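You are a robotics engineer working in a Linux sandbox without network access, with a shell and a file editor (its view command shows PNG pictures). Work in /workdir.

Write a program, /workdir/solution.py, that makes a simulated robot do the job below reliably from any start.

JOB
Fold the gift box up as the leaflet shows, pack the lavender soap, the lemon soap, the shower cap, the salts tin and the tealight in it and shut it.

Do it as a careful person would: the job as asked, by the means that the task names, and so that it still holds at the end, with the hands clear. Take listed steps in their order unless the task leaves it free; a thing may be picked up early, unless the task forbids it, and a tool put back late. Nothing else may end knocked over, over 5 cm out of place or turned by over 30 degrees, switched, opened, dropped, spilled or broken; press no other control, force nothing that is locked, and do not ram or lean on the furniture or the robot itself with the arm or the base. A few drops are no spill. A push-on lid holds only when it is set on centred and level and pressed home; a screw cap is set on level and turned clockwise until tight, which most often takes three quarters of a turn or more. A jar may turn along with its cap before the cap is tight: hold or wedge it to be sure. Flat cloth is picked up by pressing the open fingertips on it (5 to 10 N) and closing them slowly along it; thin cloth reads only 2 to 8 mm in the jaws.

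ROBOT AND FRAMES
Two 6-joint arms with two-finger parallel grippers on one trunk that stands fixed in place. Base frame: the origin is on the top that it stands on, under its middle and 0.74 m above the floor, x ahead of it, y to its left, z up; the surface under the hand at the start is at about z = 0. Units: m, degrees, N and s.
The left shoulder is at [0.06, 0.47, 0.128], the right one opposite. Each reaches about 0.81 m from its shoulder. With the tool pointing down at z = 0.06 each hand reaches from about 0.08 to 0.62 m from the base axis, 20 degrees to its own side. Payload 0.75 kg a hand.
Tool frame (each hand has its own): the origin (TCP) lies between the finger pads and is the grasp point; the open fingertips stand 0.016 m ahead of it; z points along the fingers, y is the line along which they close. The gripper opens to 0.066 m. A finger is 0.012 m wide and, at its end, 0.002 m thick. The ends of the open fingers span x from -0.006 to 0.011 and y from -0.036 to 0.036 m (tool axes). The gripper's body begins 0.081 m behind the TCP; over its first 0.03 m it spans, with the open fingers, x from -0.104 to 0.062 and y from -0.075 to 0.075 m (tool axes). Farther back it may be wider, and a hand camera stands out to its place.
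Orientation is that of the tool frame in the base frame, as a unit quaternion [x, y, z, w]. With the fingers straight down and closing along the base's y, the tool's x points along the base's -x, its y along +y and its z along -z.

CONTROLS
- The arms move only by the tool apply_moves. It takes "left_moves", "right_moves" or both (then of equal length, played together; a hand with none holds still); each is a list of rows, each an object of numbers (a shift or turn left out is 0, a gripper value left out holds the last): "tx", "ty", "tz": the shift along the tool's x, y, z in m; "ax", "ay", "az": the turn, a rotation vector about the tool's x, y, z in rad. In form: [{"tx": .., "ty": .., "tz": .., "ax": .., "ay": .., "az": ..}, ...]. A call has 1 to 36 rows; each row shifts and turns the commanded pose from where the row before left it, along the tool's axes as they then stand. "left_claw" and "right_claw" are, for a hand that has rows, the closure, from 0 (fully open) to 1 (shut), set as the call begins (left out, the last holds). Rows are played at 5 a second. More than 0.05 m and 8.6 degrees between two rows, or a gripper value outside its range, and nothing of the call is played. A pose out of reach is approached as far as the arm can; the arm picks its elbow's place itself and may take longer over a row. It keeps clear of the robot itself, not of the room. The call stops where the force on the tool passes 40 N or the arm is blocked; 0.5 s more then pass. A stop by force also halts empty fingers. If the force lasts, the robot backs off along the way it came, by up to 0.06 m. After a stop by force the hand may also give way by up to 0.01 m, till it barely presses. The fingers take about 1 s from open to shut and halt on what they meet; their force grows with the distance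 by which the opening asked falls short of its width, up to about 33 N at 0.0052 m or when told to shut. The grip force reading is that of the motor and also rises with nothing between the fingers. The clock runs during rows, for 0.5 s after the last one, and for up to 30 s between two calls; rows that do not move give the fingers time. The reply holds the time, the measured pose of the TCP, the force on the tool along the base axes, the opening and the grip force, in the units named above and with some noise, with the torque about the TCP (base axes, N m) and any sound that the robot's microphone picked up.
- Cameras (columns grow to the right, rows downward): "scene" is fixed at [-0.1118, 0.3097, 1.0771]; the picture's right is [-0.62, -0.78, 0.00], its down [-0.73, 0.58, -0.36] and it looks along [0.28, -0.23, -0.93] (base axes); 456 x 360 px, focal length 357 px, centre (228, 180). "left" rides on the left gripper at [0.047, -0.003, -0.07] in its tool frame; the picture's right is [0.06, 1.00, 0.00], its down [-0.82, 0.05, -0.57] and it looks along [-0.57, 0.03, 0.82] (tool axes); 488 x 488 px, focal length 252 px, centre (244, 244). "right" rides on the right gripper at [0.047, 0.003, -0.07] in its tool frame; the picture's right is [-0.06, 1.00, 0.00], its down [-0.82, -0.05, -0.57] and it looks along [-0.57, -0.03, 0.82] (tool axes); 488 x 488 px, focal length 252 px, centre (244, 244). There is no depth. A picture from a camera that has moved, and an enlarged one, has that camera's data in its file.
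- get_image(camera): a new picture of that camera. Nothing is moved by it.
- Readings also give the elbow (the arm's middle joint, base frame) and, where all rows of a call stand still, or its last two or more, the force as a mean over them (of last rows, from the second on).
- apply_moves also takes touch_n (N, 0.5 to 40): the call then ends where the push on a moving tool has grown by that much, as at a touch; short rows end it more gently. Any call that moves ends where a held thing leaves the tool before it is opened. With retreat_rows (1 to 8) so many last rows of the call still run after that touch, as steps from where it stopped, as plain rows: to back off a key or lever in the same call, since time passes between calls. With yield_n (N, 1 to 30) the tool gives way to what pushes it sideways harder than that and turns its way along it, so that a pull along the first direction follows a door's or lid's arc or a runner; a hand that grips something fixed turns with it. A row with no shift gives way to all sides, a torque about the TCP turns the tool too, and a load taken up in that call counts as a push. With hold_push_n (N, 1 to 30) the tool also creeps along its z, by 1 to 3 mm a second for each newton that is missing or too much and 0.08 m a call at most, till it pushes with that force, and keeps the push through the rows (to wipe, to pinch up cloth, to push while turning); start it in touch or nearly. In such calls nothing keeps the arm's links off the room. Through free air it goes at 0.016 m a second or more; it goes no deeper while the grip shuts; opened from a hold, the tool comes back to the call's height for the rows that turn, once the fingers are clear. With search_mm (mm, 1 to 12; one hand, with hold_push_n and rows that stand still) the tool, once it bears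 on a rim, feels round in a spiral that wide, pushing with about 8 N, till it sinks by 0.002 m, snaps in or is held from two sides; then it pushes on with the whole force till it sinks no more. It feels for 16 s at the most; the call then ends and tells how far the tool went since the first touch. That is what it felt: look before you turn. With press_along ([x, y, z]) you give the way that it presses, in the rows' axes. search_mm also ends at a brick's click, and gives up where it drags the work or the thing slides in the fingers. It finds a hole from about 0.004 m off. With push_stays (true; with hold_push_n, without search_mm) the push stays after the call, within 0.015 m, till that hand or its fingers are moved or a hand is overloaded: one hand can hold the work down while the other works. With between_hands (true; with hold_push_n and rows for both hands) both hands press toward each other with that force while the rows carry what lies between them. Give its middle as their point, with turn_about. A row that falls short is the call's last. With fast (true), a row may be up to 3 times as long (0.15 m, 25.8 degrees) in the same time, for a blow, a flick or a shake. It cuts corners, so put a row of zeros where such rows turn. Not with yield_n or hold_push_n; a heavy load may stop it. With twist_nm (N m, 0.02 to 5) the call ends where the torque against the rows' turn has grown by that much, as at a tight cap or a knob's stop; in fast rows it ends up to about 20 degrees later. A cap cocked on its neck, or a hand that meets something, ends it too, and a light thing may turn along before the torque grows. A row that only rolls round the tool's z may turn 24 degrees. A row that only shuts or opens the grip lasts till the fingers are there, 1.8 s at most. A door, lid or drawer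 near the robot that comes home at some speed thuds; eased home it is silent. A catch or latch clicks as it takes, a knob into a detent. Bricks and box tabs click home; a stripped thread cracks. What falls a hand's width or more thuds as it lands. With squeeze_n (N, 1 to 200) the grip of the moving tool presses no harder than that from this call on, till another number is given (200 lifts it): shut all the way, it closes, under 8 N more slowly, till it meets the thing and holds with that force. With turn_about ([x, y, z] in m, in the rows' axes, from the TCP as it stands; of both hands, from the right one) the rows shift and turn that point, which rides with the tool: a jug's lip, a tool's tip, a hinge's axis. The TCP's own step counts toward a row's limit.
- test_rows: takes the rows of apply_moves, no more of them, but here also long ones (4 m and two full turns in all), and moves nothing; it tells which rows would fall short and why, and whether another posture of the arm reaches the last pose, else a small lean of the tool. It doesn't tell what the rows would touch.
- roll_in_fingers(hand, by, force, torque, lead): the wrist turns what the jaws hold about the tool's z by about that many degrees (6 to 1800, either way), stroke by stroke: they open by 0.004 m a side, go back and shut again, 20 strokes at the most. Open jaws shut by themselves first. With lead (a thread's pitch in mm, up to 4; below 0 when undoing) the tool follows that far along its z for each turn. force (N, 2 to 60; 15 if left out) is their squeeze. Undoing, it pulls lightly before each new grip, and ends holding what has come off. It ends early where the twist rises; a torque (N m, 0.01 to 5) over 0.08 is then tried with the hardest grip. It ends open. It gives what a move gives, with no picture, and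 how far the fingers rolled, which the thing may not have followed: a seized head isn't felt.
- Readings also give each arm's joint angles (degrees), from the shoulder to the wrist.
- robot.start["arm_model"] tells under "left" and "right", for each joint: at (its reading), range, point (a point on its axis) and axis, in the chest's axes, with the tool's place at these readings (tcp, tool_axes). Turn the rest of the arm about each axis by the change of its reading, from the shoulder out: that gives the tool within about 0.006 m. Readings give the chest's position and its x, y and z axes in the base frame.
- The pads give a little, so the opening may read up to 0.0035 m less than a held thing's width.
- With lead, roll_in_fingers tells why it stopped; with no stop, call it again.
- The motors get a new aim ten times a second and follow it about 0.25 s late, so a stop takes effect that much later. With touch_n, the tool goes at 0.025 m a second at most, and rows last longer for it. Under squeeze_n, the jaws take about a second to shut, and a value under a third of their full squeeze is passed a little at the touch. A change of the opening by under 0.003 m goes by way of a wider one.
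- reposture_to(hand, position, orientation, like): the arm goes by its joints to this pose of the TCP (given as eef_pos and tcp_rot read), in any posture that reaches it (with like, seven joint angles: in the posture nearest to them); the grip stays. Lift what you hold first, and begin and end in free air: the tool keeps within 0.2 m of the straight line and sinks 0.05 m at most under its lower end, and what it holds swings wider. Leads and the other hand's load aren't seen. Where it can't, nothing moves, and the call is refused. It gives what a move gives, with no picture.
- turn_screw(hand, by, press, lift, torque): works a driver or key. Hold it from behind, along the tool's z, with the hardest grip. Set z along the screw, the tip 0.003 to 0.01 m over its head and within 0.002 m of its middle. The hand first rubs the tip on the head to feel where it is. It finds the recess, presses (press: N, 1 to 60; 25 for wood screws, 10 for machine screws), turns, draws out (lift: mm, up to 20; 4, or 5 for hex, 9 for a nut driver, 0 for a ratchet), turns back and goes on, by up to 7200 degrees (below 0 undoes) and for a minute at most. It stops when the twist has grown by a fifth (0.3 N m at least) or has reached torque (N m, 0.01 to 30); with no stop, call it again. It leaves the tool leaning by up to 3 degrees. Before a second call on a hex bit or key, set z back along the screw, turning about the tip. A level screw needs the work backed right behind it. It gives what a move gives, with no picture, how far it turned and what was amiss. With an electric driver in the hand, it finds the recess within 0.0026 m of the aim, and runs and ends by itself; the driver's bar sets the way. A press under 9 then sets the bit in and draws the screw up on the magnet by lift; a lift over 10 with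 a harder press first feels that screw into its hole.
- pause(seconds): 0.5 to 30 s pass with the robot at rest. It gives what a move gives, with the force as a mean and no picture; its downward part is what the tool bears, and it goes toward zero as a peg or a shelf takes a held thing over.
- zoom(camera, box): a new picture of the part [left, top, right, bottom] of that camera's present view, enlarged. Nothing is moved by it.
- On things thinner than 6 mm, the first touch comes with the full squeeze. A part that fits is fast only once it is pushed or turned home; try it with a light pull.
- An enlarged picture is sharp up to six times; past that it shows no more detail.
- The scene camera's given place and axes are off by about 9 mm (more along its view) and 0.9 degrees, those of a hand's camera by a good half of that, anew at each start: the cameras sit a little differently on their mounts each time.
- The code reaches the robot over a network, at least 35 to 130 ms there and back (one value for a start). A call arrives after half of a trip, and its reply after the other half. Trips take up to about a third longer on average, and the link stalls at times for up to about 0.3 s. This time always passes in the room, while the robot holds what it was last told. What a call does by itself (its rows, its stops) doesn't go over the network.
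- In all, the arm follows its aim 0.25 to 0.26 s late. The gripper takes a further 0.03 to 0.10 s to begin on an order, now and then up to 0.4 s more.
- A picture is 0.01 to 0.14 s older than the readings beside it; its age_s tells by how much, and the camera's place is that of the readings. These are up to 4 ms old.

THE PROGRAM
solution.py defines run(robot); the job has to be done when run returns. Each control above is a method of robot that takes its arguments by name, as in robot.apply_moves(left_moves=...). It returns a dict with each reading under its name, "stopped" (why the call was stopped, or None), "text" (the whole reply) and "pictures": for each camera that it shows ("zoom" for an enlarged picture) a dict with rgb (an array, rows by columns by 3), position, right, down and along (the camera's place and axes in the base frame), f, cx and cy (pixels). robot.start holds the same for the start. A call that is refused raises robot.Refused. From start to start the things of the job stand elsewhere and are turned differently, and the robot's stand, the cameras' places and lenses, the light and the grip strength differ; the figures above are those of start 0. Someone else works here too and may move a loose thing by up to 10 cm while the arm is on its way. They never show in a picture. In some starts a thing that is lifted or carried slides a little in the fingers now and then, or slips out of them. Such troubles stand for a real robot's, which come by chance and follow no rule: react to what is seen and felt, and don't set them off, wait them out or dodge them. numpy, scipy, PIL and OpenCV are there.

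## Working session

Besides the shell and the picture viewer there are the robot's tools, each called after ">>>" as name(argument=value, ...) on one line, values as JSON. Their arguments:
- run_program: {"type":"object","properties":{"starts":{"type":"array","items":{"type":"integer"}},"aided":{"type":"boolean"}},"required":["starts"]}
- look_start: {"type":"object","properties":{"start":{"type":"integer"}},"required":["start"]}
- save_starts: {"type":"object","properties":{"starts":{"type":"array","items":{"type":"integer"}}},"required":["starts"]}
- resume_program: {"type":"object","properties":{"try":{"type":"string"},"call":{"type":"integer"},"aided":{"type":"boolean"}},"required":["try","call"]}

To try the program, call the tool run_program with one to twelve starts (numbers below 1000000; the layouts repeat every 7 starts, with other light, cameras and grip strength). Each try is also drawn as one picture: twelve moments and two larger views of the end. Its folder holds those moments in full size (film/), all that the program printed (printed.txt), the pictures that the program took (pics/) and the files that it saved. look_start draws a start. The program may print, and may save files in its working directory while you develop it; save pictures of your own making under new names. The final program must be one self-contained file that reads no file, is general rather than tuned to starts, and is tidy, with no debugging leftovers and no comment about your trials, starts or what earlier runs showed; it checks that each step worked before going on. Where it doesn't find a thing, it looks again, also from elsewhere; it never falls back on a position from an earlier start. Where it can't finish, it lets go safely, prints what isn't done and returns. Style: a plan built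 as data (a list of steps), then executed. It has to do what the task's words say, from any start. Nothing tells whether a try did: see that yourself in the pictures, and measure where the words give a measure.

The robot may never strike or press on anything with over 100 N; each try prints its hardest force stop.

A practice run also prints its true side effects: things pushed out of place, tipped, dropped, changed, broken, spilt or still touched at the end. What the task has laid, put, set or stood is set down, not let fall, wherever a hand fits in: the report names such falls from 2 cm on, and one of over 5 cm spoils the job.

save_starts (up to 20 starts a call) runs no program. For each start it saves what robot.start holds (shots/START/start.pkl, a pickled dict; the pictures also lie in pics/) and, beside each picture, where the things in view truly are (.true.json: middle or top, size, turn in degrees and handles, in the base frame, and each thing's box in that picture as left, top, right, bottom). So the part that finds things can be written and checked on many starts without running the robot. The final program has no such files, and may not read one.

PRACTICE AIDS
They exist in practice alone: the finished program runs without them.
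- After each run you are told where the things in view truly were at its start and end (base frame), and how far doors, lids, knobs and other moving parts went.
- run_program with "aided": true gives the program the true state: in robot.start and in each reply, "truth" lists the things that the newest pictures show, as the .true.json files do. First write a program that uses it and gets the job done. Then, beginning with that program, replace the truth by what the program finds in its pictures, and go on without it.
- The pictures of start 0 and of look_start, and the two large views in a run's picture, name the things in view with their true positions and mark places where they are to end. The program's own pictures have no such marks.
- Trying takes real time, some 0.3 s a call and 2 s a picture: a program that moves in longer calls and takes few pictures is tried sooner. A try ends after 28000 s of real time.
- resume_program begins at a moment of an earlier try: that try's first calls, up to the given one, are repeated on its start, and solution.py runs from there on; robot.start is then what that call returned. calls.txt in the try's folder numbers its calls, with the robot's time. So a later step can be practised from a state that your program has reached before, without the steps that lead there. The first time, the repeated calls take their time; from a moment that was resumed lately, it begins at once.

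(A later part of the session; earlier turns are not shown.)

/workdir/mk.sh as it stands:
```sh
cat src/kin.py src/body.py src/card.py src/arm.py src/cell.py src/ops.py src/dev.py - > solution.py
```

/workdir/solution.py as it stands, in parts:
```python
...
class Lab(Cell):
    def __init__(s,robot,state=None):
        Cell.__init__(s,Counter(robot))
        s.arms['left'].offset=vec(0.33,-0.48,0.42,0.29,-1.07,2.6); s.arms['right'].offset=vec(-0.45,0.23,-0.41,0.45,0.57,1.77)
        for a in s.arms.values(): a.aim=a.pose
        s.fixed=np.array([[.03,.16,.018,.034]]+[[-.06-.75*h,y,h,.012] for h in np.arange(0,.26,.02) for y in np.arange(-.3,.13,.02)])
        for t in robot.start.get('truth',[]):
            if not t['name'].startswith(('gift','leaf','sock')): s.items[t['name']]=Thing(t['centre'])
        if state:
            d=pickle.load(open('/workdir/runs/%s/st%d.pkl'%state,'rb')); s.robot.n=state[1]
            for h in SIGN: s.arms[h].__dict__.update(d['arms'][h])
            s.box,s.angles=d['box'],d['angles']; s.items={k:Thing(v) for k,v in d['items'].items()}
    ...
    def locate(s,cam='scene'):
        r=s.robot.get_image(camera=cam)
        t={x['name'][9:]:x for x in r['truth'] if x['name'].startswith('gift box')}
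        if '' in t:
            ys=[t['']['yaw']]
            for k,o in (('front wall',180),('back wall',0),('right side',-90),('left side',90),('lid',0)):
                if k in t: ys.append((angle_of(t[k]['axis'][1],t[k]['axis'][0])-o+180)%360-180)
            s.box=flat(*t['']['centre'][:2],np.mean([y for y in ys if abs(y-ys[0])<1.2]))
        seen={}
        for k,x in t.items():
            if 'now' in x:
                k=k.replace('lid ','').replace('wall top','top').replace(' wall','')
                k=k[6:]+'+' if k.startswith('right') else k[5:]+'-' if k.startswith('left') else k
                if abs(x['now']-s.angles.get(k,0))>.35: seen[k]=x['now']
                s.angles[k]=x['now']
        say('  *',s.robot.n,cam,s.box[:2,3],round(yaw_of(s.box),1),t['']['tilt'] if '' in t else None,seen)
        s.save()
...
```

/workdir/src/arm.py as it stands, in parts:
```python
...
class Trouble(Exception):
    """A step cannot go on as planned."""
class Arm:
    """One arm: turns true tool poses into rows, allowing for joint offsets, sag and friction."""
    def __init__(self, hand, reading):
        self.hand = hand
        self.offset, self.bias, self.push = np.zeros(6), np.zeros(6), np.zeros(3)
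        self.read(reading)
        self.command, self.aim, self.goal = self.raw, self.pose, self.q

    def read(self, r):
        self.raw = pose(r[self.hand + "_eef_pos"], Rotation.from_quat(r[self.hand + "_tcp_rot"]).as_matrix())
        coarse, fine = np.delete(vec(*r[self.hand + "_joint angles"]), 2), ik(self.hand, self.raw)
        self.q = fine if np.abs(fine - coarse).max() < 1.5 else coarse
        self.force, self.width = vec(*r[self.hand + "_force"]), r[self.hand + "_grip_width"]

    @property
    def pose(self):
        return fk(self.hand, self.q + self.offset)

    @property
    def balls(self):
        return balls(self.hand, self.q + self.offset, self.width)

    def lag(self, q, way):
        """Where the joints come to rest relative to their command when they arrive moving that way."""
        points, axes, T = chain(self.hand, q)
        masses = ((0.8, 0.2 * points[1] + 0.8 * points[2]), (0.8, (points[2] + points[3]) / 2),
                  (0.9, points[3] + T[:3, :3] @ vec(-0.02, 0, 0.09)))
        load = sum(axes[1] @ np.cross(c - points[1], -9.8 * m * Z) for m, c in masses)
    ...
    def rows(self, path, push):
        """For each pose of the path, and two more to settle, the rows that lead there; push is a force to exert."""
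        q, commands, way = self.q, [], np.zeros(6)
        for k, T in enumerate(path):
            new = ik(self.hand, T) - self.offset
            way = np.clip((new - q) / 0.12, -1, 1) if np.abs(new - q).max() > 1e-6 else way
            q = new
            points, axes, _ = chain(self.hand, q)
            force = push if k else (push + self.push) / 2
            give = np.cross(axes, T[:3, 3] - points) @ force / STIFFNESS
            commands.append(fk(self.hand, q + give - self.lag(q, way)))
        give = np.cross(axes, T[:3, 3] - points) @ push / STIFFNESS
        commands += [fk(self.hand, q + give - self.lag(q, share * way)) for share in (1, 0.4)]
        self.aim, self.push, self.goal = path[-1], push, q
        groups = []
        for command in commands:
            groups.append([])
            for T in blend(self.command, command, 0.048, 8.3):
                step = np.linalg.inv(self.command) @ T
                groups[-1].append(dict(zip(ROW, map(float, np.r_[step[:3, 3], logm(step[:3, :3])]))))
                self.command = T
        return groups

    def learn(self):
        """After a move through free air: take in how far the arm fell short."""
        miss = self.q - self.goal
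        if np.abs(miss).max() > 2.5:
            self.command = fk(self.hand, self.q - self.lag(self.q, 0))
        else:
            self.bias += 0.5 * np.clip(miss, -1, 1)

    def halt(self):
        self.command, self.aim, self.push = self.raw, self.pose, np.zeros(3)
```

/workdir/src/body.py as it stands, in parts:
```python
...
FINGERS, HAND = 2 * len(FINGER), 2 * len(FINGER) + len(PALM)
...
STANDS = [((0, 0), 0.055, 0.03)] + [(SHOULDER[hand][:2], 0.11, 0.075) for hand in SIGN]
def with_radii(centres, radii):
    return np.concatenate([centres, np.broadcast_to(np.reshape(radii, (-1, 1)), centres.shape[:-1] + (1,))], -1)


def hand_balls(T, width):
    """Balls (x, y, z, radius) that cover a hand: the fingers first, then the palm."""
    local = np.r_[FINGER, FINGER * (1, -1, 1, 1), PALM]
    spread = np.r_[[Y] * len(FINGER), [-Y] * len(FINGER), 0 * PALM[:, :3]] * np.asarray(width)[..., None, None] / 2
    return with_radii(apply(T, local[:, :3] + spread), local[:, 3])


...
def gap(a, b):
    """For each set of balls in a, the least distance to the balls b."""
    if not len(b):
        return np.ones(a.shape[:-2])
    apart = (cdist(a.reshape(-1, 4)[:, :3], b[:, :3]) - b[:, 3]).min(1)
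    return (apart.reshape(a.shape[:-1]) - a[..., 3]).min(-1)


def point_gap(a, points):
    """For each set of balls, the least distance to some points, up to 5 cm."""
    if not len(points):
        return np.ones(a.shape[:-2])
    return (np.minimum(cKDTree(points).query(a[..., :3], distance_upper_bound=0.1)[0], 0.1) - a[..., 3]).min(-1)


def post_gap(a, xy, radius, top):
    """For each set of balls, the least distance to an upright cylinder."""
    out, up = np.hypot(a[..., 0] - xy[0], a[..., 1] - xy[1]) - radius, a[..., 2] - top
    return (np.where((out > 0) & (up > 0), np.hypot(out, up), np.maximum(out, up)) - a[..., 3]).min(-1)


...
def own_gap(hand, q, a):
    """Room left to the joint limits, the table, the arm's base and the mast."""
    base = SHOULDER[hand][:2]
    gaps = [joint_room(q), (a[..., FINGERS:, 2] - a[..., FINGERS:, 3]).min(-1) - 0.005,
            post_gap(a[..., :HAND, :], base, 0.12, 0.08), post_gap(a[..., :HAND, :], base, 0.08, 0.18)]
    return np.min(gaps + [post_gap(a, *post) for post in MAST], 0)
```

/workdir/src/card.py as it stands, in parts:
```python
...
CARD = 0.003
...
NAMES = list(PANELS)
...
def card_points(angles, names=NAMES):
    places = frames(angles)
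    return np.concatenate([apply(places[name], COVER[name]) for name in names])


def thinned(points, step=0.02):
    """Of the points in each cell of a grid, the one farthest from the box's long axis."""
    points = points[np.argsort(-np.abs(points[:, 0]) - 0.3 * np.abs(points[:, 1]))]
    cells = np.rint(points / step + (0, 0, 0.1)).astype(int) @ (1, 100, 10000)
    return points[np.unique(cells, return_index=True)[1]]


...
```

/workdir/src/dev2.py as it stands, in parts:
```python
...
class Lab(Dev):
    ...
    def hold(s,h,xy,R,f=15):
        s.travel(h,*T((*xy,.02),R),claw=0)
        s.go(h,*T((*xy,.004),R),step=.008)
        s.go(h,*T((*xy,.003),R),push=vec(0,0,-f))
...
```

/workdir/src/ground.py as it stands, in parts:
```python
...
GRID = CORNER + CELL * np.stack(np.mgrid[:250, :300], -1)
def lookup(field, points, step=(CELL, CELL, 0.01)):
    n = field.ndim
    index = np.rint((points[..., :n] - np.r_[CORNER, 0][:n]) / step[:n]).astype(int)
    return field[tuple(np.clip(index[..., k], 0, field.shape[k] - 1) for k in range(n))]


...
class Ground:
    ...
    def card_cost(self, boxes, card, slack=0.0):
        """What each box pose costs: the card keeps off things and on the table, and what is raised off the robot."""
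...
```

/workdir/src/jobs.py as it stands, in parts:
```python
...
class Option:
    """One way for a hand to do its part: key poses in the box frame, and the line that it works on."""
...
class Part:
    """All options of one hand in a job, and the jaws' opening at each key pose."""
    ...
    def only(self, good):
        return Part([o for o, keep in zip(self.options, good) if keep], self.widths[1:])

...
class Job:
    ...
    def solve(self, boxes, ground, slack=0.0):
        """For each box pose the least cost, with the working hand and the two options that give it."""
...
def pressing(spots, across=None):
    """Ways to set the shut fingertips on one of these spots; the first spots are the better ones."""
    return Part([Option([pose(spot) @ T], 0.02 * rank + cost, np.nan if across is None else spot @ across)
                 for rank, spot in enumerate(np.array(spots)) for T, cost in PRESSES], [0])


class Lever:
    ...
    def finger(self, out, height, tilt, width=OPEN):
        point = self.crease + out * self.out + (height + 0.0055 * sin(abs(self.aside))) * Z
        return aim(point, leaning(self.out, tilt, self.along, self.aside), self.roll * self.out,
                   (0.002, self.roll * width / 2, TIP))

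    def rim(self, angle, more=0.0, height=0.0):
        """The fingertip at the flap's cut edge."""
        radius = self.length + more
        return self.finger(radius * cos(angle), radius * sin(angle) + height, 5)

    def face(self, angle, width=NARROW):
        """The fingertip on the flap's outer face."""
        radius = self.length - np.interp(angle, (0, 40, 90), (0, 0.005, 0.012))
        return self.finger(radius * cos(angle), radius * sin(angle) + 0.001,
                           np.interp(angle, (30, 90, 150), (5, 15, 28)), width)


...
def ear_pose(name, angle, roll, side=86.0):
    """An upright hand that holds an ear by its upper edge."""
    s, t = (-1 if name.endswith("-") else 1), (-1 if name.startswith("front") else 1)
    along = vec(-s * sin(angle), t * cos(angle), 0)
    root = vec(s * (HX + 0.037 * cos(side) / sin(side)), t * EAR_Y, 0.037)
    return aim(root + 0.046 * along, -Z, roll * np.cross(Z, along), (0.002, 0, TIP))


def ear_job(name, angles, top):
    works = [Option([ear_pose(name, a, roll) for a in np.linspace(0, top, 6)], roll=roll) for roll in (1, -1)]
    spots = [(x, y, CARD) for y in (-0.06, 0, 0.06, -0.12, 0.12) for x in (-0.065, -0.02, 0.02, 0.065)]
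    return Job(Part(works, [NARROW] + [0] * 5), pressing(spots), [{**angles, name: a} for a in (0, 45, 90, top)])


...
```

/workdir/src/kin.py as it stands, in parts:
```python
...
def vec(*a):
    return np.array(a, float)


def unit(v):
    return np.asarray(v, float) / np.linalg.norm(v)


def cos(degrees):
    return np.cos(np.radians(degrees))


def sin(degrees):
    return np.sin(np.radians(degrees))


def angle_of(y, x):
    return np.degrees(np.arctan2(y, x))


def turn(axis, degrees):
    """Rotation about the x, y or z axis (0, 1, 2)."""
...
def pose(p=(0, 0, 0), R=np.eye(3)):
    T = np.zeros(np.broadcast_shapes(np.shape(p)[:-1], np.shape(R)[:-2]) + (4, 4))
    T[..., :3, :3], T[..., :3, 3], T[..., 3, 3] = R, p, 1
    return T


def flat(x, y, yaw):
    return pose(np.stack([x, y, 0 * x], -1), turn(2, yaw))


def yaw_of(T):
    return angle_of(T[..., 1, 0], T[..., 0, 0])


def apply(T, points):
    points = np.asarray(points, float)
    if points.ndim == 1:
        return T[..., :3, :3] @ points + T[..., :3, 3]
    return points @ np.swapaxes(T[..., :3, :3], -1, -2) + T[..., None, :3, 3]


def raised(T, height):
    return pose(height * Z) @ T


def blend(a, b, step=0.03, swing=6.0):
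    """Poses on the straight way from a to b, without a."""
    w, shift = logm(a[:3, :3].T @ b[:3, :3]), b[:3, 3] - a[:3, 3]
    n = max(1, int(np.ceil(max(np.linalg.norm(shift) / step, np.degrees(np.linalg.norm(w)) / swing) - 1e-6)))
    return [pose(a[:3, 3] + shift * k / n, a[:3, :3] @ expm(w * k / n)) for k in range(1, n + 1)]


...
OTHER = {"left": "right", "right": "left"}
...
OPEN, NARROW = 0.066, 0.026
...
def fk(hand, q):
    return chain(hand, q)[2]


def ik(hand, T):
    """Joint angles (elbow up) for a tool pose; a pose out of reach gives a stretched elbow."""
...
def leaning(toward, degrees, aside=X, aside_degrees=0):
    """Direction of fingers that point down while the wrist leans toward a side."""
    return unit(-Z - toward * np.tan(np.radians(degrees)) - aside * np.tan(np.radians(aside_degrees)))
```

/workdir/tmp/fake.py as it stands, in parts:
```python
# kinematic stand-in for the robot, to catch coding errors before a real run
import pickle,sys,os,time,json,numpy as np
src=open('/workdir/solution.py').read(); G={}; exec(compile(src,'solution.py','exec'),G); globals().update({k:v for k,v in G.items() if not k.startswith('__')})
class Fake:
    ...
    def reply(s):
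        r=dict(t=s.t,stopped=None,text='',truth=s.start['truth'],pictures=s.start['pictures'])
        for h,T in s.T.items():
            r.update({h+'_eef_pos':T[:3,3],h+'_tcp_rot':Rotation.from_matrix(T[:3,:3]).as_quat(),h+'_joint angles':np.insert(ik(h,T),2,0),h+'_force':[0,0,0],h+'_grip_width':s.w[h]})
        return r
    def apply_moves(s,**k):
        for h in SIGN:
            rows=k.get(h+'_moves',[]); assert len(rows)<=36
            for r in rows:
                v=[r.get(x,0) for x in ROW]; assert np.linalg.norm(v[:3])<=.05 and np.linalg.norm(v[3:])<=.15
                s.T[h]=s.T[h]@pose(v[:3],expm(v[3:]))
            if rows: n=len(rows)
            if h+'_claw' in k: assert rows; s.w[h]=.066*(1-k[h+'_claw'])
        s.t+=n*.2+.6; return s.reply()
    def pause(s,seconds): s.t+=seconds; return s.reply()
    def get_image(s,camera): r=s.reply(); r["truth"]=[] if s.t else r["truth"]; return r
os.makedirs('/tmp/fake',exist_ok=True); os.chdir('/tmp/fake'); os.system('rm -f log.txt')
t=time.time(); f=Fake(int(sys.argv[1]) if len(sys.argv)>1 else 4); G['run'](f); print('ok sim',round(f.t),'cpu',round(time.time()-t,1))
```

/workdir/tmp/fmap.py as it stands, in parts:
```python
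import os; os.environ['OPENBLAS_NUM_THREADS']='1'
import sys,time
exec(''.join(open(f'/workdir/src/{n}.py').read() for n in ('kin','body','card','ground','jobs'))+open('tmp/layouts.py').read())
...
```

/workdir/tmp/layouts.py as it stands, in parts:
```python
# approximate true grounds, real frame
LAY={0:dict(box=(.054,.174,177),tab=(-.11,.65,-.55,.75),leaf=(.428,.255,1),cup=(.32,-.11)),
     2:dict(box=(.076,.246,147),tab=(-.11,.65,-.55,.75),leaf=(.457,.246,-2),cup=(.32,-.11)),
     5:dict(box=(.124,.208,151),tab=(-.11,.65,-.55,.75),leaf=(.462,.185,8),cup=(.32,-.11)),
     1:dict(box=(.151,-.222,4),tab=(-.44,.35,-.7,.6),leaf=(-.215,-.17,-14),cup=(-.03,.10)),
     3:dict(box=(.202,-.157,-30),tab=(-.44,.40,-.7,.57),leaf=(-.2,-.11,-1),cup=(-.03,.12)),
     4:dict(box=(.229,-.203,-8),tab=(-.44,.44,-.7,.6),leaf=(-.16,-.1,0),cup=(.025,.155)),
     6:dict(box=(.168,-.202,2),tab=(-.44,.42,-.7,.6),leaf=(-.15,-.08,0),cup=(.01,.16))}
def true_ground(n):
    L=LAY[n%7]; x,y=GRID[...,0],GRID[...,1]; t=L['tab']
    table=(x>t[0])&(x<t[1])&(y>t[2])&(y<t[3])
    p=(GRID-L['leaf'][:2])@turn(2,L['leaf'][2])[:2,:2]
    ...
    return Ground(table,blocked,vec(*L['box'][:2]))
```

```bash
cd /workdir; python3 -c "
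import json,glob,collections
S=collections.defaultdict(set)
for f in glob.glob('shots/*/pics/*.true.json'):
    for x in json.load(open(f))['things']:
        if not x['name'].startswith('gift box '): S[x['name']].add(tuple(x.get('size',())))
for k,v in S.items(): print(k,v)
print([x for x in json.load(open('shots/4/pics/000_scene.true.json'))['things']][:3])
"; tail -5 runs/050_start4/calls.txt | cut -c1-200; ls runs/050_start4 | tr '\n' ' '; grep '\*' runs/050_start4/log.txt | tail -3; python3 -c "
import pickle
d=pickle.load(open('runs/050_start4/st208.pkl','rb')); print(d['angles'],d['items'],d['box'])"
```

```text
gift box {(0.203, 0.183, 0.003)}
lavender soap {(0.062, 0.042, 0.02)}
lemon soap {(0.062, 0.042, 0.02)}
shower cap {(0.068, 0.04, 0.018)}
salts tin {(0.05, 0.05, 0.02)}
tealight {(0.038, 0.038, 0.018)}
socket cup {(0.052, 0.052, 0.036)}
leaflet {(0.42, 0.193, 0.265)}
[{'name': 'gift box', 'centre': [0.229, -0.203, 0.002], 'size': [0.203, 0.183, 0.003], 'yaw': -8.0, 'tilt': 0, 'foot_top_z': [0.0, 0.003], 'box': [85, 176, 164, 262]}, {'name': 'lavender soap', 'centre': [0.191, 0.353, 0.01], 'size': [0.062, 0.042, 0.02], 'yaw': 120.0, 'tilt': 0, 'foot_top_z': [0.0, 0.02], 'box': [274, 113, 297, 137]}, {'name': 'gift box inside', 'top': [0.229, -0.201, 0.003], 'size': [0.176, 0.146], 'yaw': -8.0}]
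204 306.2 s get_image
205 312.9 s pause
206 315.9 s apply_moves
207 318.1 s apply_moves
208 318.2 s get_image
calls.txt film film.png log.txt pics printed.txt solution.py st195.pkl st196.pkl st197.pkl st198.pkl st199.pkl st200.pkl st201.pkl st202.pkl st203.pkl st204.pkl st206.pkl st207.pkl st208.pkl   * 202 right [ 0.248 -0.136] -6.3 0 {'back ear+': 78.5}
  * 204 right [ 0.248 -0.136] -6.3 0 {'back ear+': 164.7}
  * 208 right [ 0.248 -0.136] -6.3 0 {'back ear+': 88.6, 'side+': 89.2, 'front ear+': 89.6}
{'front ear+': 89.6, 'inner': 97.3, 'top': 81.8, 'front': 89.5, 'side+': 89.2, 'front ear-': 89.6, 'back ear+': 88.6, 'back': 0.1, 'side-': 88.8, 'back ear-': -12.1, 'wing+': 0.3, 'lid': -0.1, 'wing-': 0.1, 'flap': 0.1} {'lavender soap': array([0.191, 0.353, 0.01 , 0.04 ]), 'lemon soap': array([0.132, 0.243, 0.01 , 0.04 ]), 'shower cap': array([0.236, 0.468, 0.01 , 0.04 ]), 'tealight': array([0.394, 0.271, 0.01 , 0.04 ]), 'salts tin': array([0.221, 0.258, 0.01 , 0.04 ])} [[ 0.99401417  0.10925122  0.          0.248     ]
 [-0.10925122  0.99401417  0.         -0.136     ]
 [ 0.          0.          1.          0.        ]
 [ 0.          0.          0.          1.        ]]
```

```bash
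cd /workdir; python3 - <<'EOF'
s=open('src/arm.py').read()
s=s.replace("self.command, self.aim, self.goal = self.raw, self.pose, self.q","self.command, self.goal = self.raw, self.q")
s=s.replace("""    @property
    def balls(self):""","""    @property
    def aim(self):
        return fk(self.hand, self.goal + self.offset)

    @property
    def balls(self):""")
s=s.replace("self.aim, self.push, self.goal = path[-1], push, q","self.push, self.goal = push, q")
s=s.replace("self.command, self.aim, self.push = self.raw, self.pose, np.zeros(3)","self.command, self.goal, self.push = self.raw, self.q, np.zeros(3)")
open('src/arm.py','w').write(s)
EOF
cat > src/motion.py <<'EOF'


# ---------------------------------------------------------------- moving both arms
REST = vec(0, -25, 105, 0, 95, 0)
NONE = np.zeros(3)


class Motion:
    """The robot's arms, among the things that are believed to be on the table."""

    def __init__(self, robot):
        self.robot, self.reply, self.clicks = robot, robot.start, 0
        self.arms = {hand: Arm(hand, robot.start) for hand in SIGN}
        self.box, self.angles, self.items, self.ground = np.eye(4), dict.fromkeys(NAMES, 0.0), {}, None
        self.chance = np.random.default_rng(0)

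    def take(self, reply):
        self.reply = reply
        self.clicks += reply["text"].count("click")
        for arm in self.arms.values():
            arm.read(reply)

    def play(self, paths, push=None, claw=None, carrying=False, **limits):
        """Lead hands along their paths together; push gives forces (N) and claw the jaws' openings (m)."""
        length = max(len(path) for path in paths.values())
        groups = {hand: self.arms[hand].rows(list(path) + [path[-1]] * (length - len(path)),
                                             (push or {}).get(hand, NONE)) for hand, path in paths.items()}
        rows = {hand: [] for hand in paths}
        for step in zip(*groups.values()):
            for hand, group in zip(groups, step):
                rows[hand] += group + [{}] * (max(map(len, step)) - len(group))
        claws = {hand + "_claw": float(np.clip(1 - width / OPEN, 0, 1)) for hand, width in (claw or {}).items()}
        for k in range(0, max(map(len, rows.values())), 36):
            moves = {hand + "_moves": rows[hand][k:k + 36] for hand in rows}
            self.take(self.robot.apply_moves(**moves, **claws, **limits))
            if "out of reach" in self.reply["text"]:
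                for hand in paths:
                    self.arms[hand].halt()
                raise Trouble("a pose was out of reach")
            if self.reply["stopped"]:
                pushing = {hand: (arm.aim, arm.push) for hand, arm in self.arms.items() if arm.push.any()}
                for arm in self.arms.values():
                    arm.halt()
                if "left the tool" not in self.reply["stopped"] or carrying:
                    raise Trouble(self.reply["stopped"])
                ends = {hand: [T] for hand, (T, _) in pushing.items()} | {hand: paths[hand][-1:] for hand in paths}
                return self.play(ends, {hand: force for hand, (_, force) in pushing.items()}, claw, True)

    def go(self, hand, goal, step=0.03, push=NONE, **limits):
        self.play({hand: blend(self.arms[hand].aim, goal, step)}, {hand: push}, **limits)

    def jaws(self, hand, width, rows=3, **limits):
        self.play({hand: [self.arms[hand].aim] * rows}, None, {hand: width}, **limits)

    def wait(self, seconds):
        self.take(self.robot.pause(seconds=seconds))

    def let_up(self):
        """Lift the hands that press on the card."""
        paths = {hand: blend(arm.aim, raised(arm.aim, 0.035), 0.018) for hand, arm in self.arms.items() if arm.push.any()}
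        if paths:
            self.play(paths)

    def item_balls(self, without=None):
        return np.concatenate([np.zeros((0, 4))] + [item.balls for item in self.items.values() if item is not without])

    def route(self, hand, goal, width, load):
        """A path through free air, or None: straight up, across by the joints, and straight down."""
        arm, other = self.arms[hand], self.arms[OTHER[hand]].balls
        items, card = self.item_balls(load), apply(self.box, card_points(self.angles))
        carried = np.zeros((0, 4)) if load is None else vec((0.014, 0, 0.004, 0.026), (-0.014, 0, 0.004, 0.026))

        def room(q, skip=0):
            a = balls(hand, q, width)
            b = np.concatenate([with_radii(apply(fk(hand, q), carried[:, :3]), carried[:, 3]), a], 1)
            b = b[:, skip and skip + len(carried):]
            return np.min([own_gap(hand, q, a), gap(a, other) - 0.015, self.ground.gap(b) - 0.004, gap(b, items) - 0.005,
                           point_gap(b, card) - 0.008, (b[..., 2] - b[..., 3]).min(1) - 0.005], 0)

        def ladder(T):
            """Joint angles on the way straight up from a pose, as far as that way is clear."""
            q = ik(hand, np.array([raised(T, h) for h in np.arange(0, 0.3, 0.02)]))
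            clear = room(q, FINGERS)
            return q[:np.argmax(np.r_[clear, -1] < min(clear[0], 0) - 0.004)]

        def across(a, b):
            n = max(len(blend(fk(hand, a), fk(hand, b), 0.042, 7.2)), int(np.abs(b - a).max() / 7.2) + 1)
            return a + (b - a) * np.arange(1, n + 1)[:, None] / n

        if gap(balls(hand, ik(hand, goal), width), other) < 0.008:
            return None
        up, down = ladder(arm.aim), ladder(goal)
        least = min(0, room(up[:1], FINGERS)[0], room(down[:1], FINGERS)[0]) - 0.003
        ends = list(itertools.product(np.flatnonzero(room(up) > least), np.flatnonzero(room(down) > least)))
        ends.sort(key=lambda e: e[0] + e[1] + 0.5 * abs(e[0] - e[1]))
        tries = [(end, 0) for end in ends[:40:2] + ends[40::9]]
        tries += [(ends[self.chance.integers(len(ends))], 6 + k / 12) for k in range(300 if ends else 0)]
        for (i, j), spread in tries:
            via = (up[i] + down[j]) / 2 + spread * self.chance.normal(size=6) * (1, 1, 1, 0.5, 1, 1)
            via[1] -= spread / 2
            middle = np.r_[across(up[i], via), across(via, down[j])] if spread else across(up[i], down[j])
            stops = np.r_[up[i:i + 1], middle]
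            if room(np.r_[middle, (stops[1:] + stops[:-1]) / 2]).min() > least:
                return list(fk(hand, np.r_[up[i:0:-2][::-1], middle, down[:j][::2][::-1]][:-1])) + [goal]
        return None

    def travel(self, hand, goal, claw=None, load=None):
        """Go to a pose through free air; the other arm makes way if it has to."""
        arm, other = self.arms[hand], OTHER[hand]
        width = max(arm.width, claw or 0)
        path = self.route(hand, goal, width, load)
        if path is None and np.abs(self.arms[other].goal - REST).max() > 8:
            away = self.route(other, fk(other, REST), self.arms[other].width, None)
            if away:
                self.play({other: away})
                path = self.route(hand, goal, width, load)
        if path is None:
            raise Trouble("no free way for the %s hand" % hand)
        self.play({hand: path}, None, None if claw is None else {hand: claw}, load is not None)
        arm.learn()

    def bring(self, goals):
        """Bring hands to their poses, each with its opening; the one whose place is free goes first."""
        self.let_up()
        order = sorted(goals, key=lambda h: gap(balls(h, ik(h, goals[h][0]), OPEN), self.arms[OTHER[h]].balls) < 0.02)
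        for hand in order * 2:
            if len(blend(self.arms[hand].aim, goals[hand][0], 0.003, 1)) > 1:
                self.travel(hand, *goals[hand])

    def rest(self):
        self.bring({hand: (fk(hand, REST), None) for hand in SIGN})
EOF
cat > src/stage.py <<'EOF'


# ---------------------------------------------------------------- moving the items
def grasp_options():
    """Ways to hold an item across its short side, in the item's frame."""
    return Part([Option([aim(vec(0, 0, 0.005 + 0.0055 * sin(abs(lean))), leaning(X, lean), roll * Y)], abs(lean) / 25)
                 for roll in (1, -1) for lean in (0, 20, -20)], [OPEN])


GRASPS = grasp_options()


def grasp_costs(cell, hand, item, places, width):
    """For each place of an item and each grasp: what it costs this hand among the other things."""
    costs = GRASPS.costs(hand, places, cell.ground, 0.003)
    good = np.isfinite(costs)
    a = hand_balls((places[:, None] @ GRASPS.keys[:, 1])[good], width)
    card = apply(cell.box, card_points(cell.angles))
    room = np.minimum(gap(a, cell.item_balls(item)), point_gap(a, card[card[:, 2] > 0.008]))
    costs[good] += np.where(room > -0.012, 150 * np.maximum(0.006 - room, 0), np.inf)
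    return costs


def choose_grasp(cell, item, places, extra):
    """The best hand, the item's pose as it is grasped, the grasp, and the place to take it to."""
    starts = item.pose @ pose(R=turn(2, np.arange(0, 180, 15) if item.round else [0]))
    best, choice = np.inf, None
    for hand in SIGN:
        picks = grasp_costs(cell, hand, item, starts, OPEN)
        if np.isfinite(picks).any():
            rolls = [ik(hand, T[:, None] @ GRASPS.keys[:, 1])[..., 5] for T in (starts, places)]
            total = (picks[:, None] + grasp_costs(cell, hand, item, places, item.size[1] + 0.01) + extra[:, None]
                     + np.abs(rolls[0][:, None] - rolls[1]) / 600 + np.abs(rolls[0] - cell.arms[hand].q[5])[:, None] / 600)
            s, p, g = np.unravel_index(total.argmin(), total.shape)
            if total[s, p, g] < best:
                best, choice = total[s, p, g], (hand, starts[s], GRASPS.keys[g, 1], places[p])
    if choice is None:
        raise Trouble("no way to take the " + item.name)
    return choice


def carry(cell, item, places, extra):
    """Take an item to the best of some places and set it down there."""
    cell.let_up()
    for _ in range(4):
        hand, start, grasp, place = choose_grasp(cell, item, places, extra)
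        cell.travel(hand, raised(start @ grasp, 0.06), OPEN)
        before = item.pose
        cell.spot(hand, item)
        if len(blend(before, item.pose, 0.015, 15)) == 1:
            break
    else:
        raise Trouble("the %s does not stay put" % item.name)
    item.pose = pose(item.pose[:3, 3], (start if item.round else item.pose)[:3, :3])
    cell.go(hand, raised(item.pose @ grasp, 0.03))
    cell.go(hand, item.pose @ grasp, 0.01)
    cell.jaws(hand, 0, 6, squeeze_n=16)
    if abs(cell.arms[hand].width - item.size[1]) > 0.007:
        raise Trouble("the %s is not in the fingers" % item.name)
    item.holder = hand
    cell.travel(hand, raised(place @ grasp, 0.065), load=item)
    if abs(cell.arms[hand].width - item.size[1]) > 0.007:
        raise Trouble("the %s slipped out" % item.name)
    place = cell.settle(hand, item, grasp, place)
    cell.go(hand, raised(place, 0.015), 0.02, carrying=True)
    cell.go(hand, place, 0.005, -1.5 * Z, carrying=True)
    cell.jaws(hand, item.size[1] + 0.01)
    item.holder, item.pose = None, place @ np.linalg.inv(grasp)
    cell.go(hand, raised(place, 0.065), 0.02)
    cell.spot(hand, item)


def park(cell, item, busy, box):
    """Set an item aside, off the busy balls and well off the line along which the box gets slid."""
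    spots = np.c_[GRID[::4, ::4].reshape(-1, 2), np.full(GRID[::4, ::4, 0].size, 0.01)]
    a = with_radii(spots[:, None], 0.04)
    room = np.min([lookup(cell.ground.table, spots) - 0.055, cell.ground.gap(a) - 0.03, gap(a, busy) - 0.02,
                   gap(a, cell.item_balls(item)) - 0.02, point_gap(a, apply(cell.box, card_points(cell.angles))) - 0.02]
                  + [post_gap(a, xy, plate, 1) - 0.02 for xy, plate, _ in STANDS], 0)
    spots = spots[room > 0] * (1, 1, 0)
    x, y, _ = apply(np.linalg.inv(box), spots).T
    extra = (20 * np.maximum(0.28 - np.hypot(x, y - np.clip(y, -0.2, 0.5)), 0)
             + 3 * np.linalg.norm(spots - item.pose[:3, 3], axis=1))
    best = np.argsort(extra)[:150]
    places = pose(spots[best, None], turn(2, np.arange(0, 180, 45))).reshape(-1, 4, 4)
    carry(cell, item, places, np.repeat(extra[best], 4))


def clear_way(cell, busy, box):
    """Set aside the items that are in the way of these balls; tell whether there were any."""
    found = [item for item in cell.items.values() if not cell.holds(item) and gap(item.balls, busy) < 0.012]
    for item in sorted(found, key=lambda item: -np.linalg.norm(item.pose[:3, 3] - box[:3, 3])):
        park(cell, item, busy, box)
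    return bool(found)


# ---------------------------------------------------------------- moving the box
def remoteness(a, b):
    return np.linalg.norm(a[..., :3, 3] - b[..., :3, 3], axis=-1) + np.abs((yaw_of(a) - yaw_of(b) + 180) % 360 - 180) / 300


def stations(cell):
    """Poses that the box can be slid to, the nearest first."""
    heading = 180 * round(yaw_of(cell.box) / 180)
    x, y, yaw = np.mgrid[0.08:0.42:0.012, -0.3:0.301:0.025, -45:46:7.5].reshape(3, -1)
    boxes = flat(x, y, yaw + heading)
    boxes = boxes[np.isfinite(cell.ground.card_cost(boxes, thinned(card_points(cell.angles))))]
    return boxes[np.argsort(remoteness(boxes, cell.box))]


def slideway(cell, goal, vias):
    """The box's poses on a clear way to a goal, straight or by way of one other pose; None if there is none."""
    card = thinned(card_points(cell.angles))
    slack = next((s for s in (0.003, 0.01, 0.03) if np.isfinite(cell.ground.card_cost(cell.box[None], card, s)[0])), 0.08)
    detours = remoteness(vias, cell.box) + remoteness(vias, goal)
    for via in [None, *vias[np.argsort(detours)[:900:3]]]:
        way = blend(cell.box, goal, 0.012, 2.5) if via is None else \
            blend(cell.box, via, 0.012, 2.5) + blend(via, goal, 0.012, 2.5)
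        if np.isfinite(cell.ground.card_cost(np.array(way), card, slack)).all():
            return np.array(way)
    return None


@functools.lru_cache(None)
def drag_options(on_lid):
    if on_lid:
        return pressing([(x, y, CARD) for y in (0.23, 0.19, 0.27) for x in (0, 0.055, -0.055)])
    return pressing([(x, y, CARD) for y in (0, -0.035, 0.045) for x in (0, 0.055, -0.055)])


def choose_drag(cell, way):
    """Fingertips that lead the box as far along the way as can be: one can shift it, it takes two to turn it."""
    card = card_points(cell.angles)
    parts = [drag_options(False), drag_options(True)]
    parts = [part.only(point_gap(part.balls, card[card[:, 2] > 0.008]).min(1) > 0.004) for part in parts]
    boxes = np.r_[cell.box[None], way]
    costs = {(hand, k): np.maximum.accumulate(part.costs(hand, boxes, cell.ground, 0.002))
             for hand in SIGN for k, part in enumerate(parts)}
    teams = [[(hand, 0), (OTHER[hand], 1)] for hand in SIGN]
    if abs((yaw_of(way[-1]) - yaw_of(cell.box) + 180) % 360 - 180) < 2:
        teams += [[(hand, 0)] for hand in SIGN]
    for end in range(len(way), 0, -1):
        for team in sorted(teams, key=lambda team: sum(costs[member][end].min() + 1 for member in team)):
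            picks = [(hand, parts[k], costs[hand, k][end].argmin()) for hand, k in team]
            if all(np.isfinite(costs[member][end].min()) for member in team) and (len(team) == 1 or all(
                    gap(*[part.arm(hand, box, k) for hand, part, k in picks]) > 0.012 for box in boxes[:end + 1:3])):
                return way[:end], {hand: part.keys[k, 1] for hand, part, k in picks}
    raise Trouble("no way to slide the box")


def slide(cell, way):
    """Slide the box along the way, or as far as it goes without setting the fingertips anew."""
    way, tips = choose_drag(cell, way)
    start, card = cell.box, thinned(card_points(cell.angles))
    boxes = np.r_[start[None], way]
    busy = [with_radii(apply(boxes, card), 0.008)] + [hand_balls(boxes @ T, 0) for T in tips.values()]
    clear_way(cell, np.concatenate([a.reshape(-1, 4) for a in busy]), way[-1])
    cell.bring({hand: (cell.box @ raised(T, 0.035), 0) for hand, T in tips.items()})
    cell.confirm(next(iter(tips)), start)
    down = {hand: blend(cell.arms[hand].aim, cell.box @ T, 0.012) for hand, T in tips.items()}
    cell.play(down, dict.fromkeys(tips, -3 * Z))
    before = cell.box
    ahead = {hand: unit((way[-1] @ T - before @ T)[:3, 3] + 1e-4 * Z) for hand, T in tips.items()}
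    cell.slid(way[-1])
    cell.play({hand: [before @ T, *(way @ T)] for hand, T in tips.items()},
              {hand: -7 * Z + 3 * ahead[hand] for hand in tips})
    cell.let_up()
    cell.look(next(iter(tips)))


def best_station(cell, jobs):
    """A way to a pose of the box that suits the first job that can be done at all, and if possible the others."""
    boxes = stations(cell)
    effort = 8 * remoteness(boxes, cell.box)
    for job in jobs.values():
        costs = np.full(len(boxes), np.inf)
        for k in range(0, len(boxes), 150):
            if np.sort(costs)[7] < effort[k] + 0.3:
                break
            costs[k:k + 150] = job.solve(boxes[k:k + 150], cell.ground)[0] + effort[k:k + 150]
        best = np.argsort(costs)[:min(40, np.isfinite(costs).sum())]
        if len(best):
            later = sum(0.5 * np.minimum(other.solve(boxes[best], cell.ground)[0], 3)
                        for other in jobs.values() if other is not job)
            for k in best[np.argsort(costs[best] + later)][:10]:
                way = slideway(cell, boxes[k], boxes)
                if way is not None:
                    return way
    raise Trouble("no place for the box from which to go on")


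def stage(cell, jobs):
    """Choose one of the jobs, and see to it that the box lies right for it and that no item is in the way."""
    for slides in range(7):
        solved = {name: job.solve(cell.box[None], cell.ground, 0.004 if slides else 0.001) for name, job in jobs.items()}
        name = min(solved, key=lambda name: solved[name][0][0])
        (cost,), (choice,) = solved[name]
        if cost < 3 + 2 * slides:
            job, (hand, w, h) = jobs[name], choice
            busy = [with_radii(apply(cell.box, job.card), 0.008),
                    job.work.arm(hand, cell.box, w), job.hold.arm(OTHER[hand], cell.box, h)]
            clear_way(cell, np.concatenate(busy), cell.box)
            return name, Team(cell, hand, job.work.options[w], job.hold.options[h], job.work.widths[0])
        slide(cell, best_station(cell, jobs))
    raise Trouble("the box does not come to lie right")
EOF
cat > src/ops.py <<'EOF'


# ---------------------------------------------------------------- folding
class Team:
    """One hand works on the card while the other pins it; poses and forces are given in the box frame."""

    def __init__(self, cell, hand, work, hold, width):
        self.cell, self.hand, self.holder, self.work, self.hold, self.width = cell, hand, OTHER[hand], work, hold, width

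    def engage(self):
        cell, box = self.cell, self.cell.box
        cell.bring({self.hand: (box @ raised(self.work.keys[0], 0.035), self.width),
                    self.holder: (box @ raised(self.hold.keys[0], 0.035), 0)})
        cell.confirm(self.hand, box)
        for force in (3, 12):
            cell.go(self.holder, cell.box @ self.hold.keys[0], 0.012, -force * Z)

    def lead(self, path, push=NONE, brace=None, claw=None, **limits):
        cell, R = self.cell, self.cell.box[:3, :3]
        paths, pushes = {self.hand: [cell.box @ T for T in path]}, {self.hand: R @ push}
        if brace is not None:
            paths[self.holder], pushes[self.holder] = [cell.arms[self.holder].aim], R @ brace - 12 * Z
        cell.play(paths, pushes, None if claw is None else {self.hand: claw}, **limits)

    def look(self, **expected):
        self.cell.expect(expected)
        self.cell.look(self.hand)


def scuff(team, lever, hinges):
    """Lift a flat flap by friction on its cut edge, so that it stays open enough to get under it."""
    cell, out = team.cell, lever.out
    for _ in range(5):
        if sum(cell.angles[name] for name in hinges) > 5:
            return
        team.lead([lever.rim(0, 0.011, 0.02), lever.rim(0, 0.01, 0.01), lever.rim(0, 0.01, 0.004), lever.rim(0, 0.009)], -3 * Z)
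        cell.touched(team.hand, lever.rim(0, 0.009))
        team.lead([lever.rim(0, more) for more in (0.006, 0.003, 0)], -10 * out - 3 * Z, 5 * out)
        team.lead([lever.rim(a) for a in (10, 20, 30) + (40,) * 6], -8 * out)
        team.lead([lever.rim(40, 0.012), lever.rim(25, 0.014)], brace=NONE)
        team.look(**{name: (10 / len(hinges), 8) for name in hinges})
    raise Trouble("the flap does not come up")


def bite(team, lever):
    """Get the outer fingertip under a flap that stands a little open."""
    team.lead([lever.rim(0, more, height) for more, height in ((0.011, 0.008), (0.008, 0.002), (0.004, 0.001), (0, 0.001))],
              -3 * lever.out, NONE, OPEN)


def fold_flap(team, name, top, dwell):
    """Fold a flap over far enough that it springs back to upright."""
    lever = team.work.lever
    scuff(team, lever, [name])
    bite(team, lever)
    team.lead([lever.face(a, OPEN) for a in (12, 24, 36, 48)], -2 * lever.out)
    team.lead([lever.face(48, width) for width in np.linspace(OPEN, NARROW, 4)[1:]], -2 * lever.out, claw=NARROW)
    team.lead([lever.face(a) for a in np.linspace(48, top, 11)[1:]], -2 * lever.out)
    team.look(**{name: (top - 8, 10)})
    team.cell.wait(dwell)
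    team.lead([lever.face(a) for a in np.linspace(top, 80, 6)[1:]] + [lever.finger(0.022, 0.075, 12, NARROW)])
    team.look(**{name: (0.6 * top - 5, 10)})


def tuck_ear(team, name, top, dwell):
    """Take an ear by its upper edge and turn it in far enough that it springs back to square."""
    cell, roll = team.cell, team.work.roll
    start = max(cell.angles[name], -15)

    def swing(a, b):
        return [ear_pose(name, angle, roll) for angle in np.linspace(a, b, int(abs(b - a) / 8) + 2)[1:]]
    grip = ear_pose(name, start, roll, cell.angles["side" + name[-1]])
    team.lead([raised(grip, height) for height in (0.035, 0.024, 0.012, 0)])
    cell.jaws(team.hand, 0, squeeze_n=200)
    team.lead(swing(start, top))
    cell.wait(dwell)
    team.lead(swing(top, 88))
    cell.jaws(team.hand, NARROW)
    team.lead([raised(ear_pose(name, 88, roll), height) for height in (0.02, 0.04)])
    team.look(**{name: (85, 12)})
EOF
cat > src/item.py <<'EOF'


# ---------------------------------------------------------------- the items
class Item:
    """A thing to be packed; its pose lies under its middle, with x along its length."""

    def __init__(self, name, size, slot):
        self.name, self.size, self.slot, self.round = name, vec(*size), vec(*slot, CARD), size[0] == size[1]
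        self.pose, self.holder = None, None

    @property
    def balls(self):
        x, y, z = self.size / 2
        if self.round:
            centres = (x - z) * np.c_[cos(np.arange(0, 360, 45)), sin(np.arange(0, 360, 45)), np.zeros(8)]
        else:
            centres = vec(*[(i * (x - z), j * (y - z), 0) for i in (-1, -0.33, 0.33, 1) for j in (-1, 1)])
        return with_radii(apply(self.pose, centres + z * Z), 1.15 * z)


ITEMS = [("shower cap", (0.068, 0.04, 0.018), (-0.05, -0.03)),
         ("lavender soap", (0.062, 0.042, 0.02), (-0.05, 0.036)),
         ("lemon soap", (0.062, 0.042, 0.02), (0.04, 0.038)),
         ("salts tin", (0.05, 0.05, 0.02), (0.017, -0.026)),
         ("tealight", (0.038, 0.038, 0.018), (0.068, -0.03))]
EOF
cat > src/dev.py <<'EOF'


import pickle, time
np.set_printoptions(precision=4,suppress=True,linewidth=160)
def say(*a):
    with open('log.txt','a') as f: print(*a,file=f)
class Counter:
    def __init__(s,robot,n=0): s.r=robot; s.n=n; s.start=robot.start; s.Refused=robot.Refused
    def __getattr__(s,k):
        def f(**kw):
            out=getattr(s.r,k)(**kw); s.n+=1; return out
        return f
exec(open('/workdir/tmp/layouts.py').read())
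class Lab(Motion):
    def __init__(s,robot,state=None):
        Motion.__init__(s,Counter(robot))
        s.arms['left'].offset=vec(0.33,-0.48,0.42,0.29,-1.07,2.6); s.arms['right'].offset=vec(-0.45,0.23,-0.41,0.45,0.57,1.77)
        s.ground=true_ground(4); s.items={a[0]:Item(*a) for a in ITEMS}
        for t in json.load(open('/workdir/shots/4/pics/000_scene.true.json'))['things']: s.put(t)
        if state:
            d=pickle.load(open('/workdir/runs/%s/st%d.pkl'%state,'rb')); s.robot.n=state[1]
            for h in SIGN: d['arms'][h].pop('aim',0); s.arms[h].__dict__.update(d['arms'][h])
            s.box=d['box']; s.angles.update(d['angles'])
            for k,v in d['items'].items():
                if v.ndim==2: s.items[k].pose=v
                else: s.items[k].pose[:2,3]=v[:2]
    def put(s,t):
        if t['name'] in s.items: i=s.items[t['name']]; i.pose=raised(flat(*t['centre'][:2],t['yaw']),t['centre'][2]-i.size[2]/2)
    def save(s):
        pickle.dump(dict(arms={h:a.__dict__ for h,a in s.arms.items()},box=s.box,angles=s.angles,items={k:v.pose for k,v in s.items.items()}),open('st%d.pkl'%s.robot.n,'wb'))
    def play(s,paths,*a,**k):
        try: Motion.play(s,paths,*a,**k)
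        finally:
            for h in paths:
                A=s.arms[h]; T=A.pose; B=s.box[:3,:3].T
                say(s.robot.n,h[0],'t%.0f'%s.reply['t'],'err',np.round(B@(T-paths[h][-1])[:3,3]*1000,1),'F',np.round(B@A.force),'w',round(A.width*1000,1),s.reply['stopped'] or '',[l for l in s.reply['text'].split(chr(10)) if 'click' in l or 'sound' in l or 'hear' in l] or '')
                if np.linalg.norm((T-paths[h][-1])[:3,3])>.02: say('TEXT',[l for l in s.reply['text'].split(chr(10)) if 'reach' in l],np.round(A.q))
            s.save()
    def expect(s,e): pass
    def touched(s,*a): pass
    def slid(s,box): s.box=box; say('  * slide to',box[:2,3],round(yaw_of(box),1))
    def confirm(s,hand,box): s.look(hand)
    def spot(s,hand,item):
        s.look(hand); say('  * item',item.name,item.pose[:3,3],round(yaw_of(item.pose)),'in box',apply(np.linalg.inv(s.box),item.pose[:3,3]))
    def settle(s,hand,item,grasp,place): return place@grasp
    def holds(s,item):
        p=apply(np.linalg.inv(s.box),item.pose[:3,3]); return abs(p[0])<.1 and abs(p[1])<.09
    def look(s,cam='scene'):
        r=s.robot.get_image(camera=cam)
        for x in r['truth']: s.put(x)
        t={x['name'][9:]:x for x in r['truth'] if x['name'].startswith('gift box')}
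        if '' in t:
            ys=[t['']['yaw']]
            for k,o in (('front wall',180),('back wall',0),('right side',-90),('left side',90),('lid',0)):
                if k in t: ys.append((angle_of(t[k]['axis'][1],t[k]['axis'][0])-o+180)%360-180)
            s.box=flat(*t['']['centre'][:2],np.mean([y for y in ys if abs(y-ys[0])<1.2]))
        seen={}
        for k,x in t.items():
            if 'now' in x:
                k=k.replace('lid ','').replace('wall top','top').replace(' wall','')
                k=k[6:]+'+' if k.startswith('right') else k[5:]+'-' if k.startswith('left') else k
                if abs(x['now']-s.angles.get(k,0))>.35: seen[k]=x['now']
                s.angles[k]=x['now']
        say('  *',s.robot.n,cam,s.box[:2,3],round(yaw_of(s.box),1),t['']['tilt'] if '' in t else None,seen)
        s.save()
import json
EOF
echo 'cd src; cat kin.py body.py card.py item.py ground.py jobs.py arm.py motion.py stage.py ops.py dev.py - > ../solution.py' > mk.sh
cat > tmp/e.py <<'EOF'
def run(robot):
    c=Lab(robot,('050_start4',208))
    for name,kind,op,top,dwell in (('back ear-',ear_job,tuck_ear,165,6),('wing+',flap_job,fold_flap,165,6),('wing-',flap_job,fold_flap,165,6),('flap',flap_job,fold_flap,172,10)):
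        say('  * =====',name); t=time.time()
        _,team=stage(c,{name:kind(name,c.angles,top)})
        say('  * cpu',round(time.time()-t),team.hand,getattr(getattr(team.work,'lever',0),'aside',0),team.hold.keys[0][:3,3])
        team.engage(); op(team,name,top,dwell)
    c.rest(); c.look()
EOF
sh mk.sh < tmp/e.py; sed -i 's/if s.t else r\["truth"\]; return r/if s.t else r["truth"]; return r/' tmp/fake.py; python3 - <<'EOF'
s=open('/workdir/tmp/fake.py').read()
s=s.replace("import pickle,sys,os","import os; os.environ['OPENBLAS_NUM_THREADS']='1'\nimport pickle,sys,os")
s=s.replace("t=time.time(); f=Fake(","""_play=Motion.play
def _p(s,paths,*a,**k):
    f=s.robot.r
    for h in SIGN: f.T[h]=s.arms[h].command
    return _play(s,paths,*a,**k)
Motion.play=_p
def _exp(s,e):
    for k,v in e.items(): s.angles[k]=v[0]
G['Lab'].expect=_exp
t=time.time(); f=Fake(""")
s=s.replace("if h+'_claw' in k: assert rows; s.w[h]=.066*(1-k[h+'_claw'])","if h+'_claw' in k: assert rows; s.w[h]=.044 if k.get('squeeze_n')==16 else .066*(1-k[h+'_claw'])")
s=s.replace('r["truth"]=[] if s.t else r["truth"]','r["truth"]=[]')
open('/workdir/tmp/fake.py','w').write(s)
EOF
python3 tmp/fake.py 2>&1 | tail -8; grep '\*' /tmp/fake/log.txt | grep -v 'None' | cut -c1-160
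```

```text
ok sim 185 cpu 7.2
  * ===== back ear-
  * item salts tin [0.221 0.258 0.   ] 62 in box [-0.0699  0.3887  0.    ]
  * item salts tin [0.01 0.27 0.  ] 0 in box [-0.2809  0.3776  0.    ]
  * cpu 2 left 0 [ 0.02  -0.12   0.019]
  * ===== wing+
  * cpu 0 left 0 [-0.065  0.21   0.019]
  * ===== wing-
  * cpu 0 right 0 [0.065 0.21  0.019]
  * ===== flap
  * cpu 0 left 0 [0.    0.16  0.019]
```

```bash
cd /workdir; python3 - <<'EOF'
s=open('/workdir/src/jobs.py').read()
s=s.replace("""    spots = [(x, y, CARD) for y in (-0.06, 0, 0.06, -0.12, 0.12) for x in (-0.065, -0.02, 0.02, 0.065)]
""","""    rows = (-0.06, 0, 0.06, 0.115) + (-0.115,) * (angles.get("front", 0) < 3)
    spots = [(x, y, CARD) for y in rows for x in (-0.065, -0.02, 0.02, 0.065)]
""")
open('/workdir/src/jobs.py','w').write(s)
EOF
sh mk.sh < tmp/e.py; python3 tmp/fake.py 2>&1 | tail -8; grep '\*' /tmp/fake/log.txt | grep -v 'None' | cut -c1-160
```

```text
ok sim 186 cpu 8.6
  * ===== back ear-
  * item salts tin [0.221 0.258 0.   ] 62 in box [-0.0699  0.3887  0.    ]
  * item salts tin [0.01 0.27 0.  ] 0 in box [-0.2809  0.3776  0.    ]
  * cpu 2 left 0 [ 0.065  -0.0089  0.0196]
  * ===== wing+
  * cpu 0 left 0 [-0.065  0.21   0.019]
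  * ===== wing-
  * cpu 0 right 0 [0.065 0.21  0.019]
  * ===== flap
  * cpu 0 left 0 [0.    0.16  0.019]
```

>>> resume_program(try="050_start4", call=208, aided=true)

```text
start 4: the program ran to its end; ended at 572 s after 114 calls; force stops 1, the hardest at 40 N; side effects: none; picture: runs/051_start4/film.png
truly, at the start (base frame, m): gift box middle [0.229, -0.203, 0.002], turned -8.0 degrees; lavender soap middle [0.191, 0.353, 0.01], turned 120.0 degrees; gift box inside top [0.229, -0.201, 0.003], turned -8.0 degrees; lemon soap middle [0.132, 0.243, 0.01], turned -162.0 degrees; shower cap middle [0.236, 0.468, 0.009], turned -178.0 degrees; salts tin middle [0.221, 0.24, 0.01], turned 62.0 degrees; tealight middle [0.394, 0.271, 0.009], turned 116.0 degrees; gift box right front ear middle [0.339, -0.337, 0.002], turned to -0.0 degrees (shut 90.0, open 0.0); gift box inner wall middle [0.204, -0.379, 0.002], turned to -0.0 degrees (shut 90.0, open 0.0); gift box wall top middle [0.208, -0.35, 0.002], turned to -0.0 degrees (shut 90.0, open 0.0); gift box front wall middle [0.212, -0.32, 0.002], turned to -0.0 degrees (shut 90.0, open 0.0); gift box right side middle [0.355, -0.221, 0.002], turned to 0.0 degrees (shut 90.0, open 0.0); gift box left front ear middle [0.085, -0.301, 0.002], turned to -0.0 degrees (shut 90.0, open 0.0); gift box right back ear middle [0.372, -0.105, 0.002], turned to 0.0 degrees (shut 90.0, open 0.0)
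truly, at the end (base frame, m): gift box middle [0.233, -0.139, 0.002], turned -3.0 degrees; lavender soap middle [0.191, 0.353, 0.01], turned 120.0 degrees; gift box inside top [0.233, -0.137, 0.003], turned -3.0 degrees; lemon soap middle [-0.067, 0.245, 0.01], turned 135.0 degrees; shower cap middle [0.236, 0.468, 0.009], turned -178.0 degrees; salts tin middle [0.014, 0.267, 0.01], turned -11.0 degrees; tealight middle [0.394, 0.271, 0.009], turned 116.0 degrees; gift box wall top middle [0.227, -0.227, 0.055], turned to 82.1 degrees (shut 90.0, open 0.0); gift box front wall middle [0.227, -0.231, 0.028], turned to 89.5 degrees (shut 90.0, open 0.0); gift box inner wall middle [0.227, -0.224, 0.029], turned to 97.0 degrees (shut 90.0, open 0.0); gift box lid flap middle [0.251, 0.173, 0.023], turned to 103.3 degrees (shut 90.0, open 0.0); gift box right side middle [0.334, -0.145, 0.028], turned to 89.2 degrees (shut 90.0, open 0.0)
truly, parts that move: gift box right front ear turns from 90 (shut) to 0 (open) degrees: -0 at the start, -0 to 89.6 on the way, 89.6 at the end; gift box inner wall turns from 90 (shut) to 0 (open) degrees: -0 at the start, -0 to 97.4 on the way, 97 at the end; gift box wall top turns from 90 (shut) to 0 (open) degrees: -0 at the start, -0 to 82.1 on the way, 82.1 at the end; gift box front wall turns from 90 (shut) to 0 (open) degrees: -0 at the start, -0 to 89.5 on the way, 89.5 at the end; gift box right side turns from 90 (shut) to 0 (open) degrees: 0 at the start, 0 to 89.5 on the way, 89.2 at the end; gift box left front ear turns from 90 (shut) to 0 (open) degrees: -0 at the start, -0 to -0 on the way, -0 at the end; gift box right back ear turns from 90 (shut) to 0 (open) degrees: 0 at the start, -5.4 to 164.6 on the way, 88.9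 at the end; gift box left side turns from 90 (shut) to 0 (open) degrees: 88.9 at the start, 88.8 to 89.8 on the way, 89.6 at the end
```

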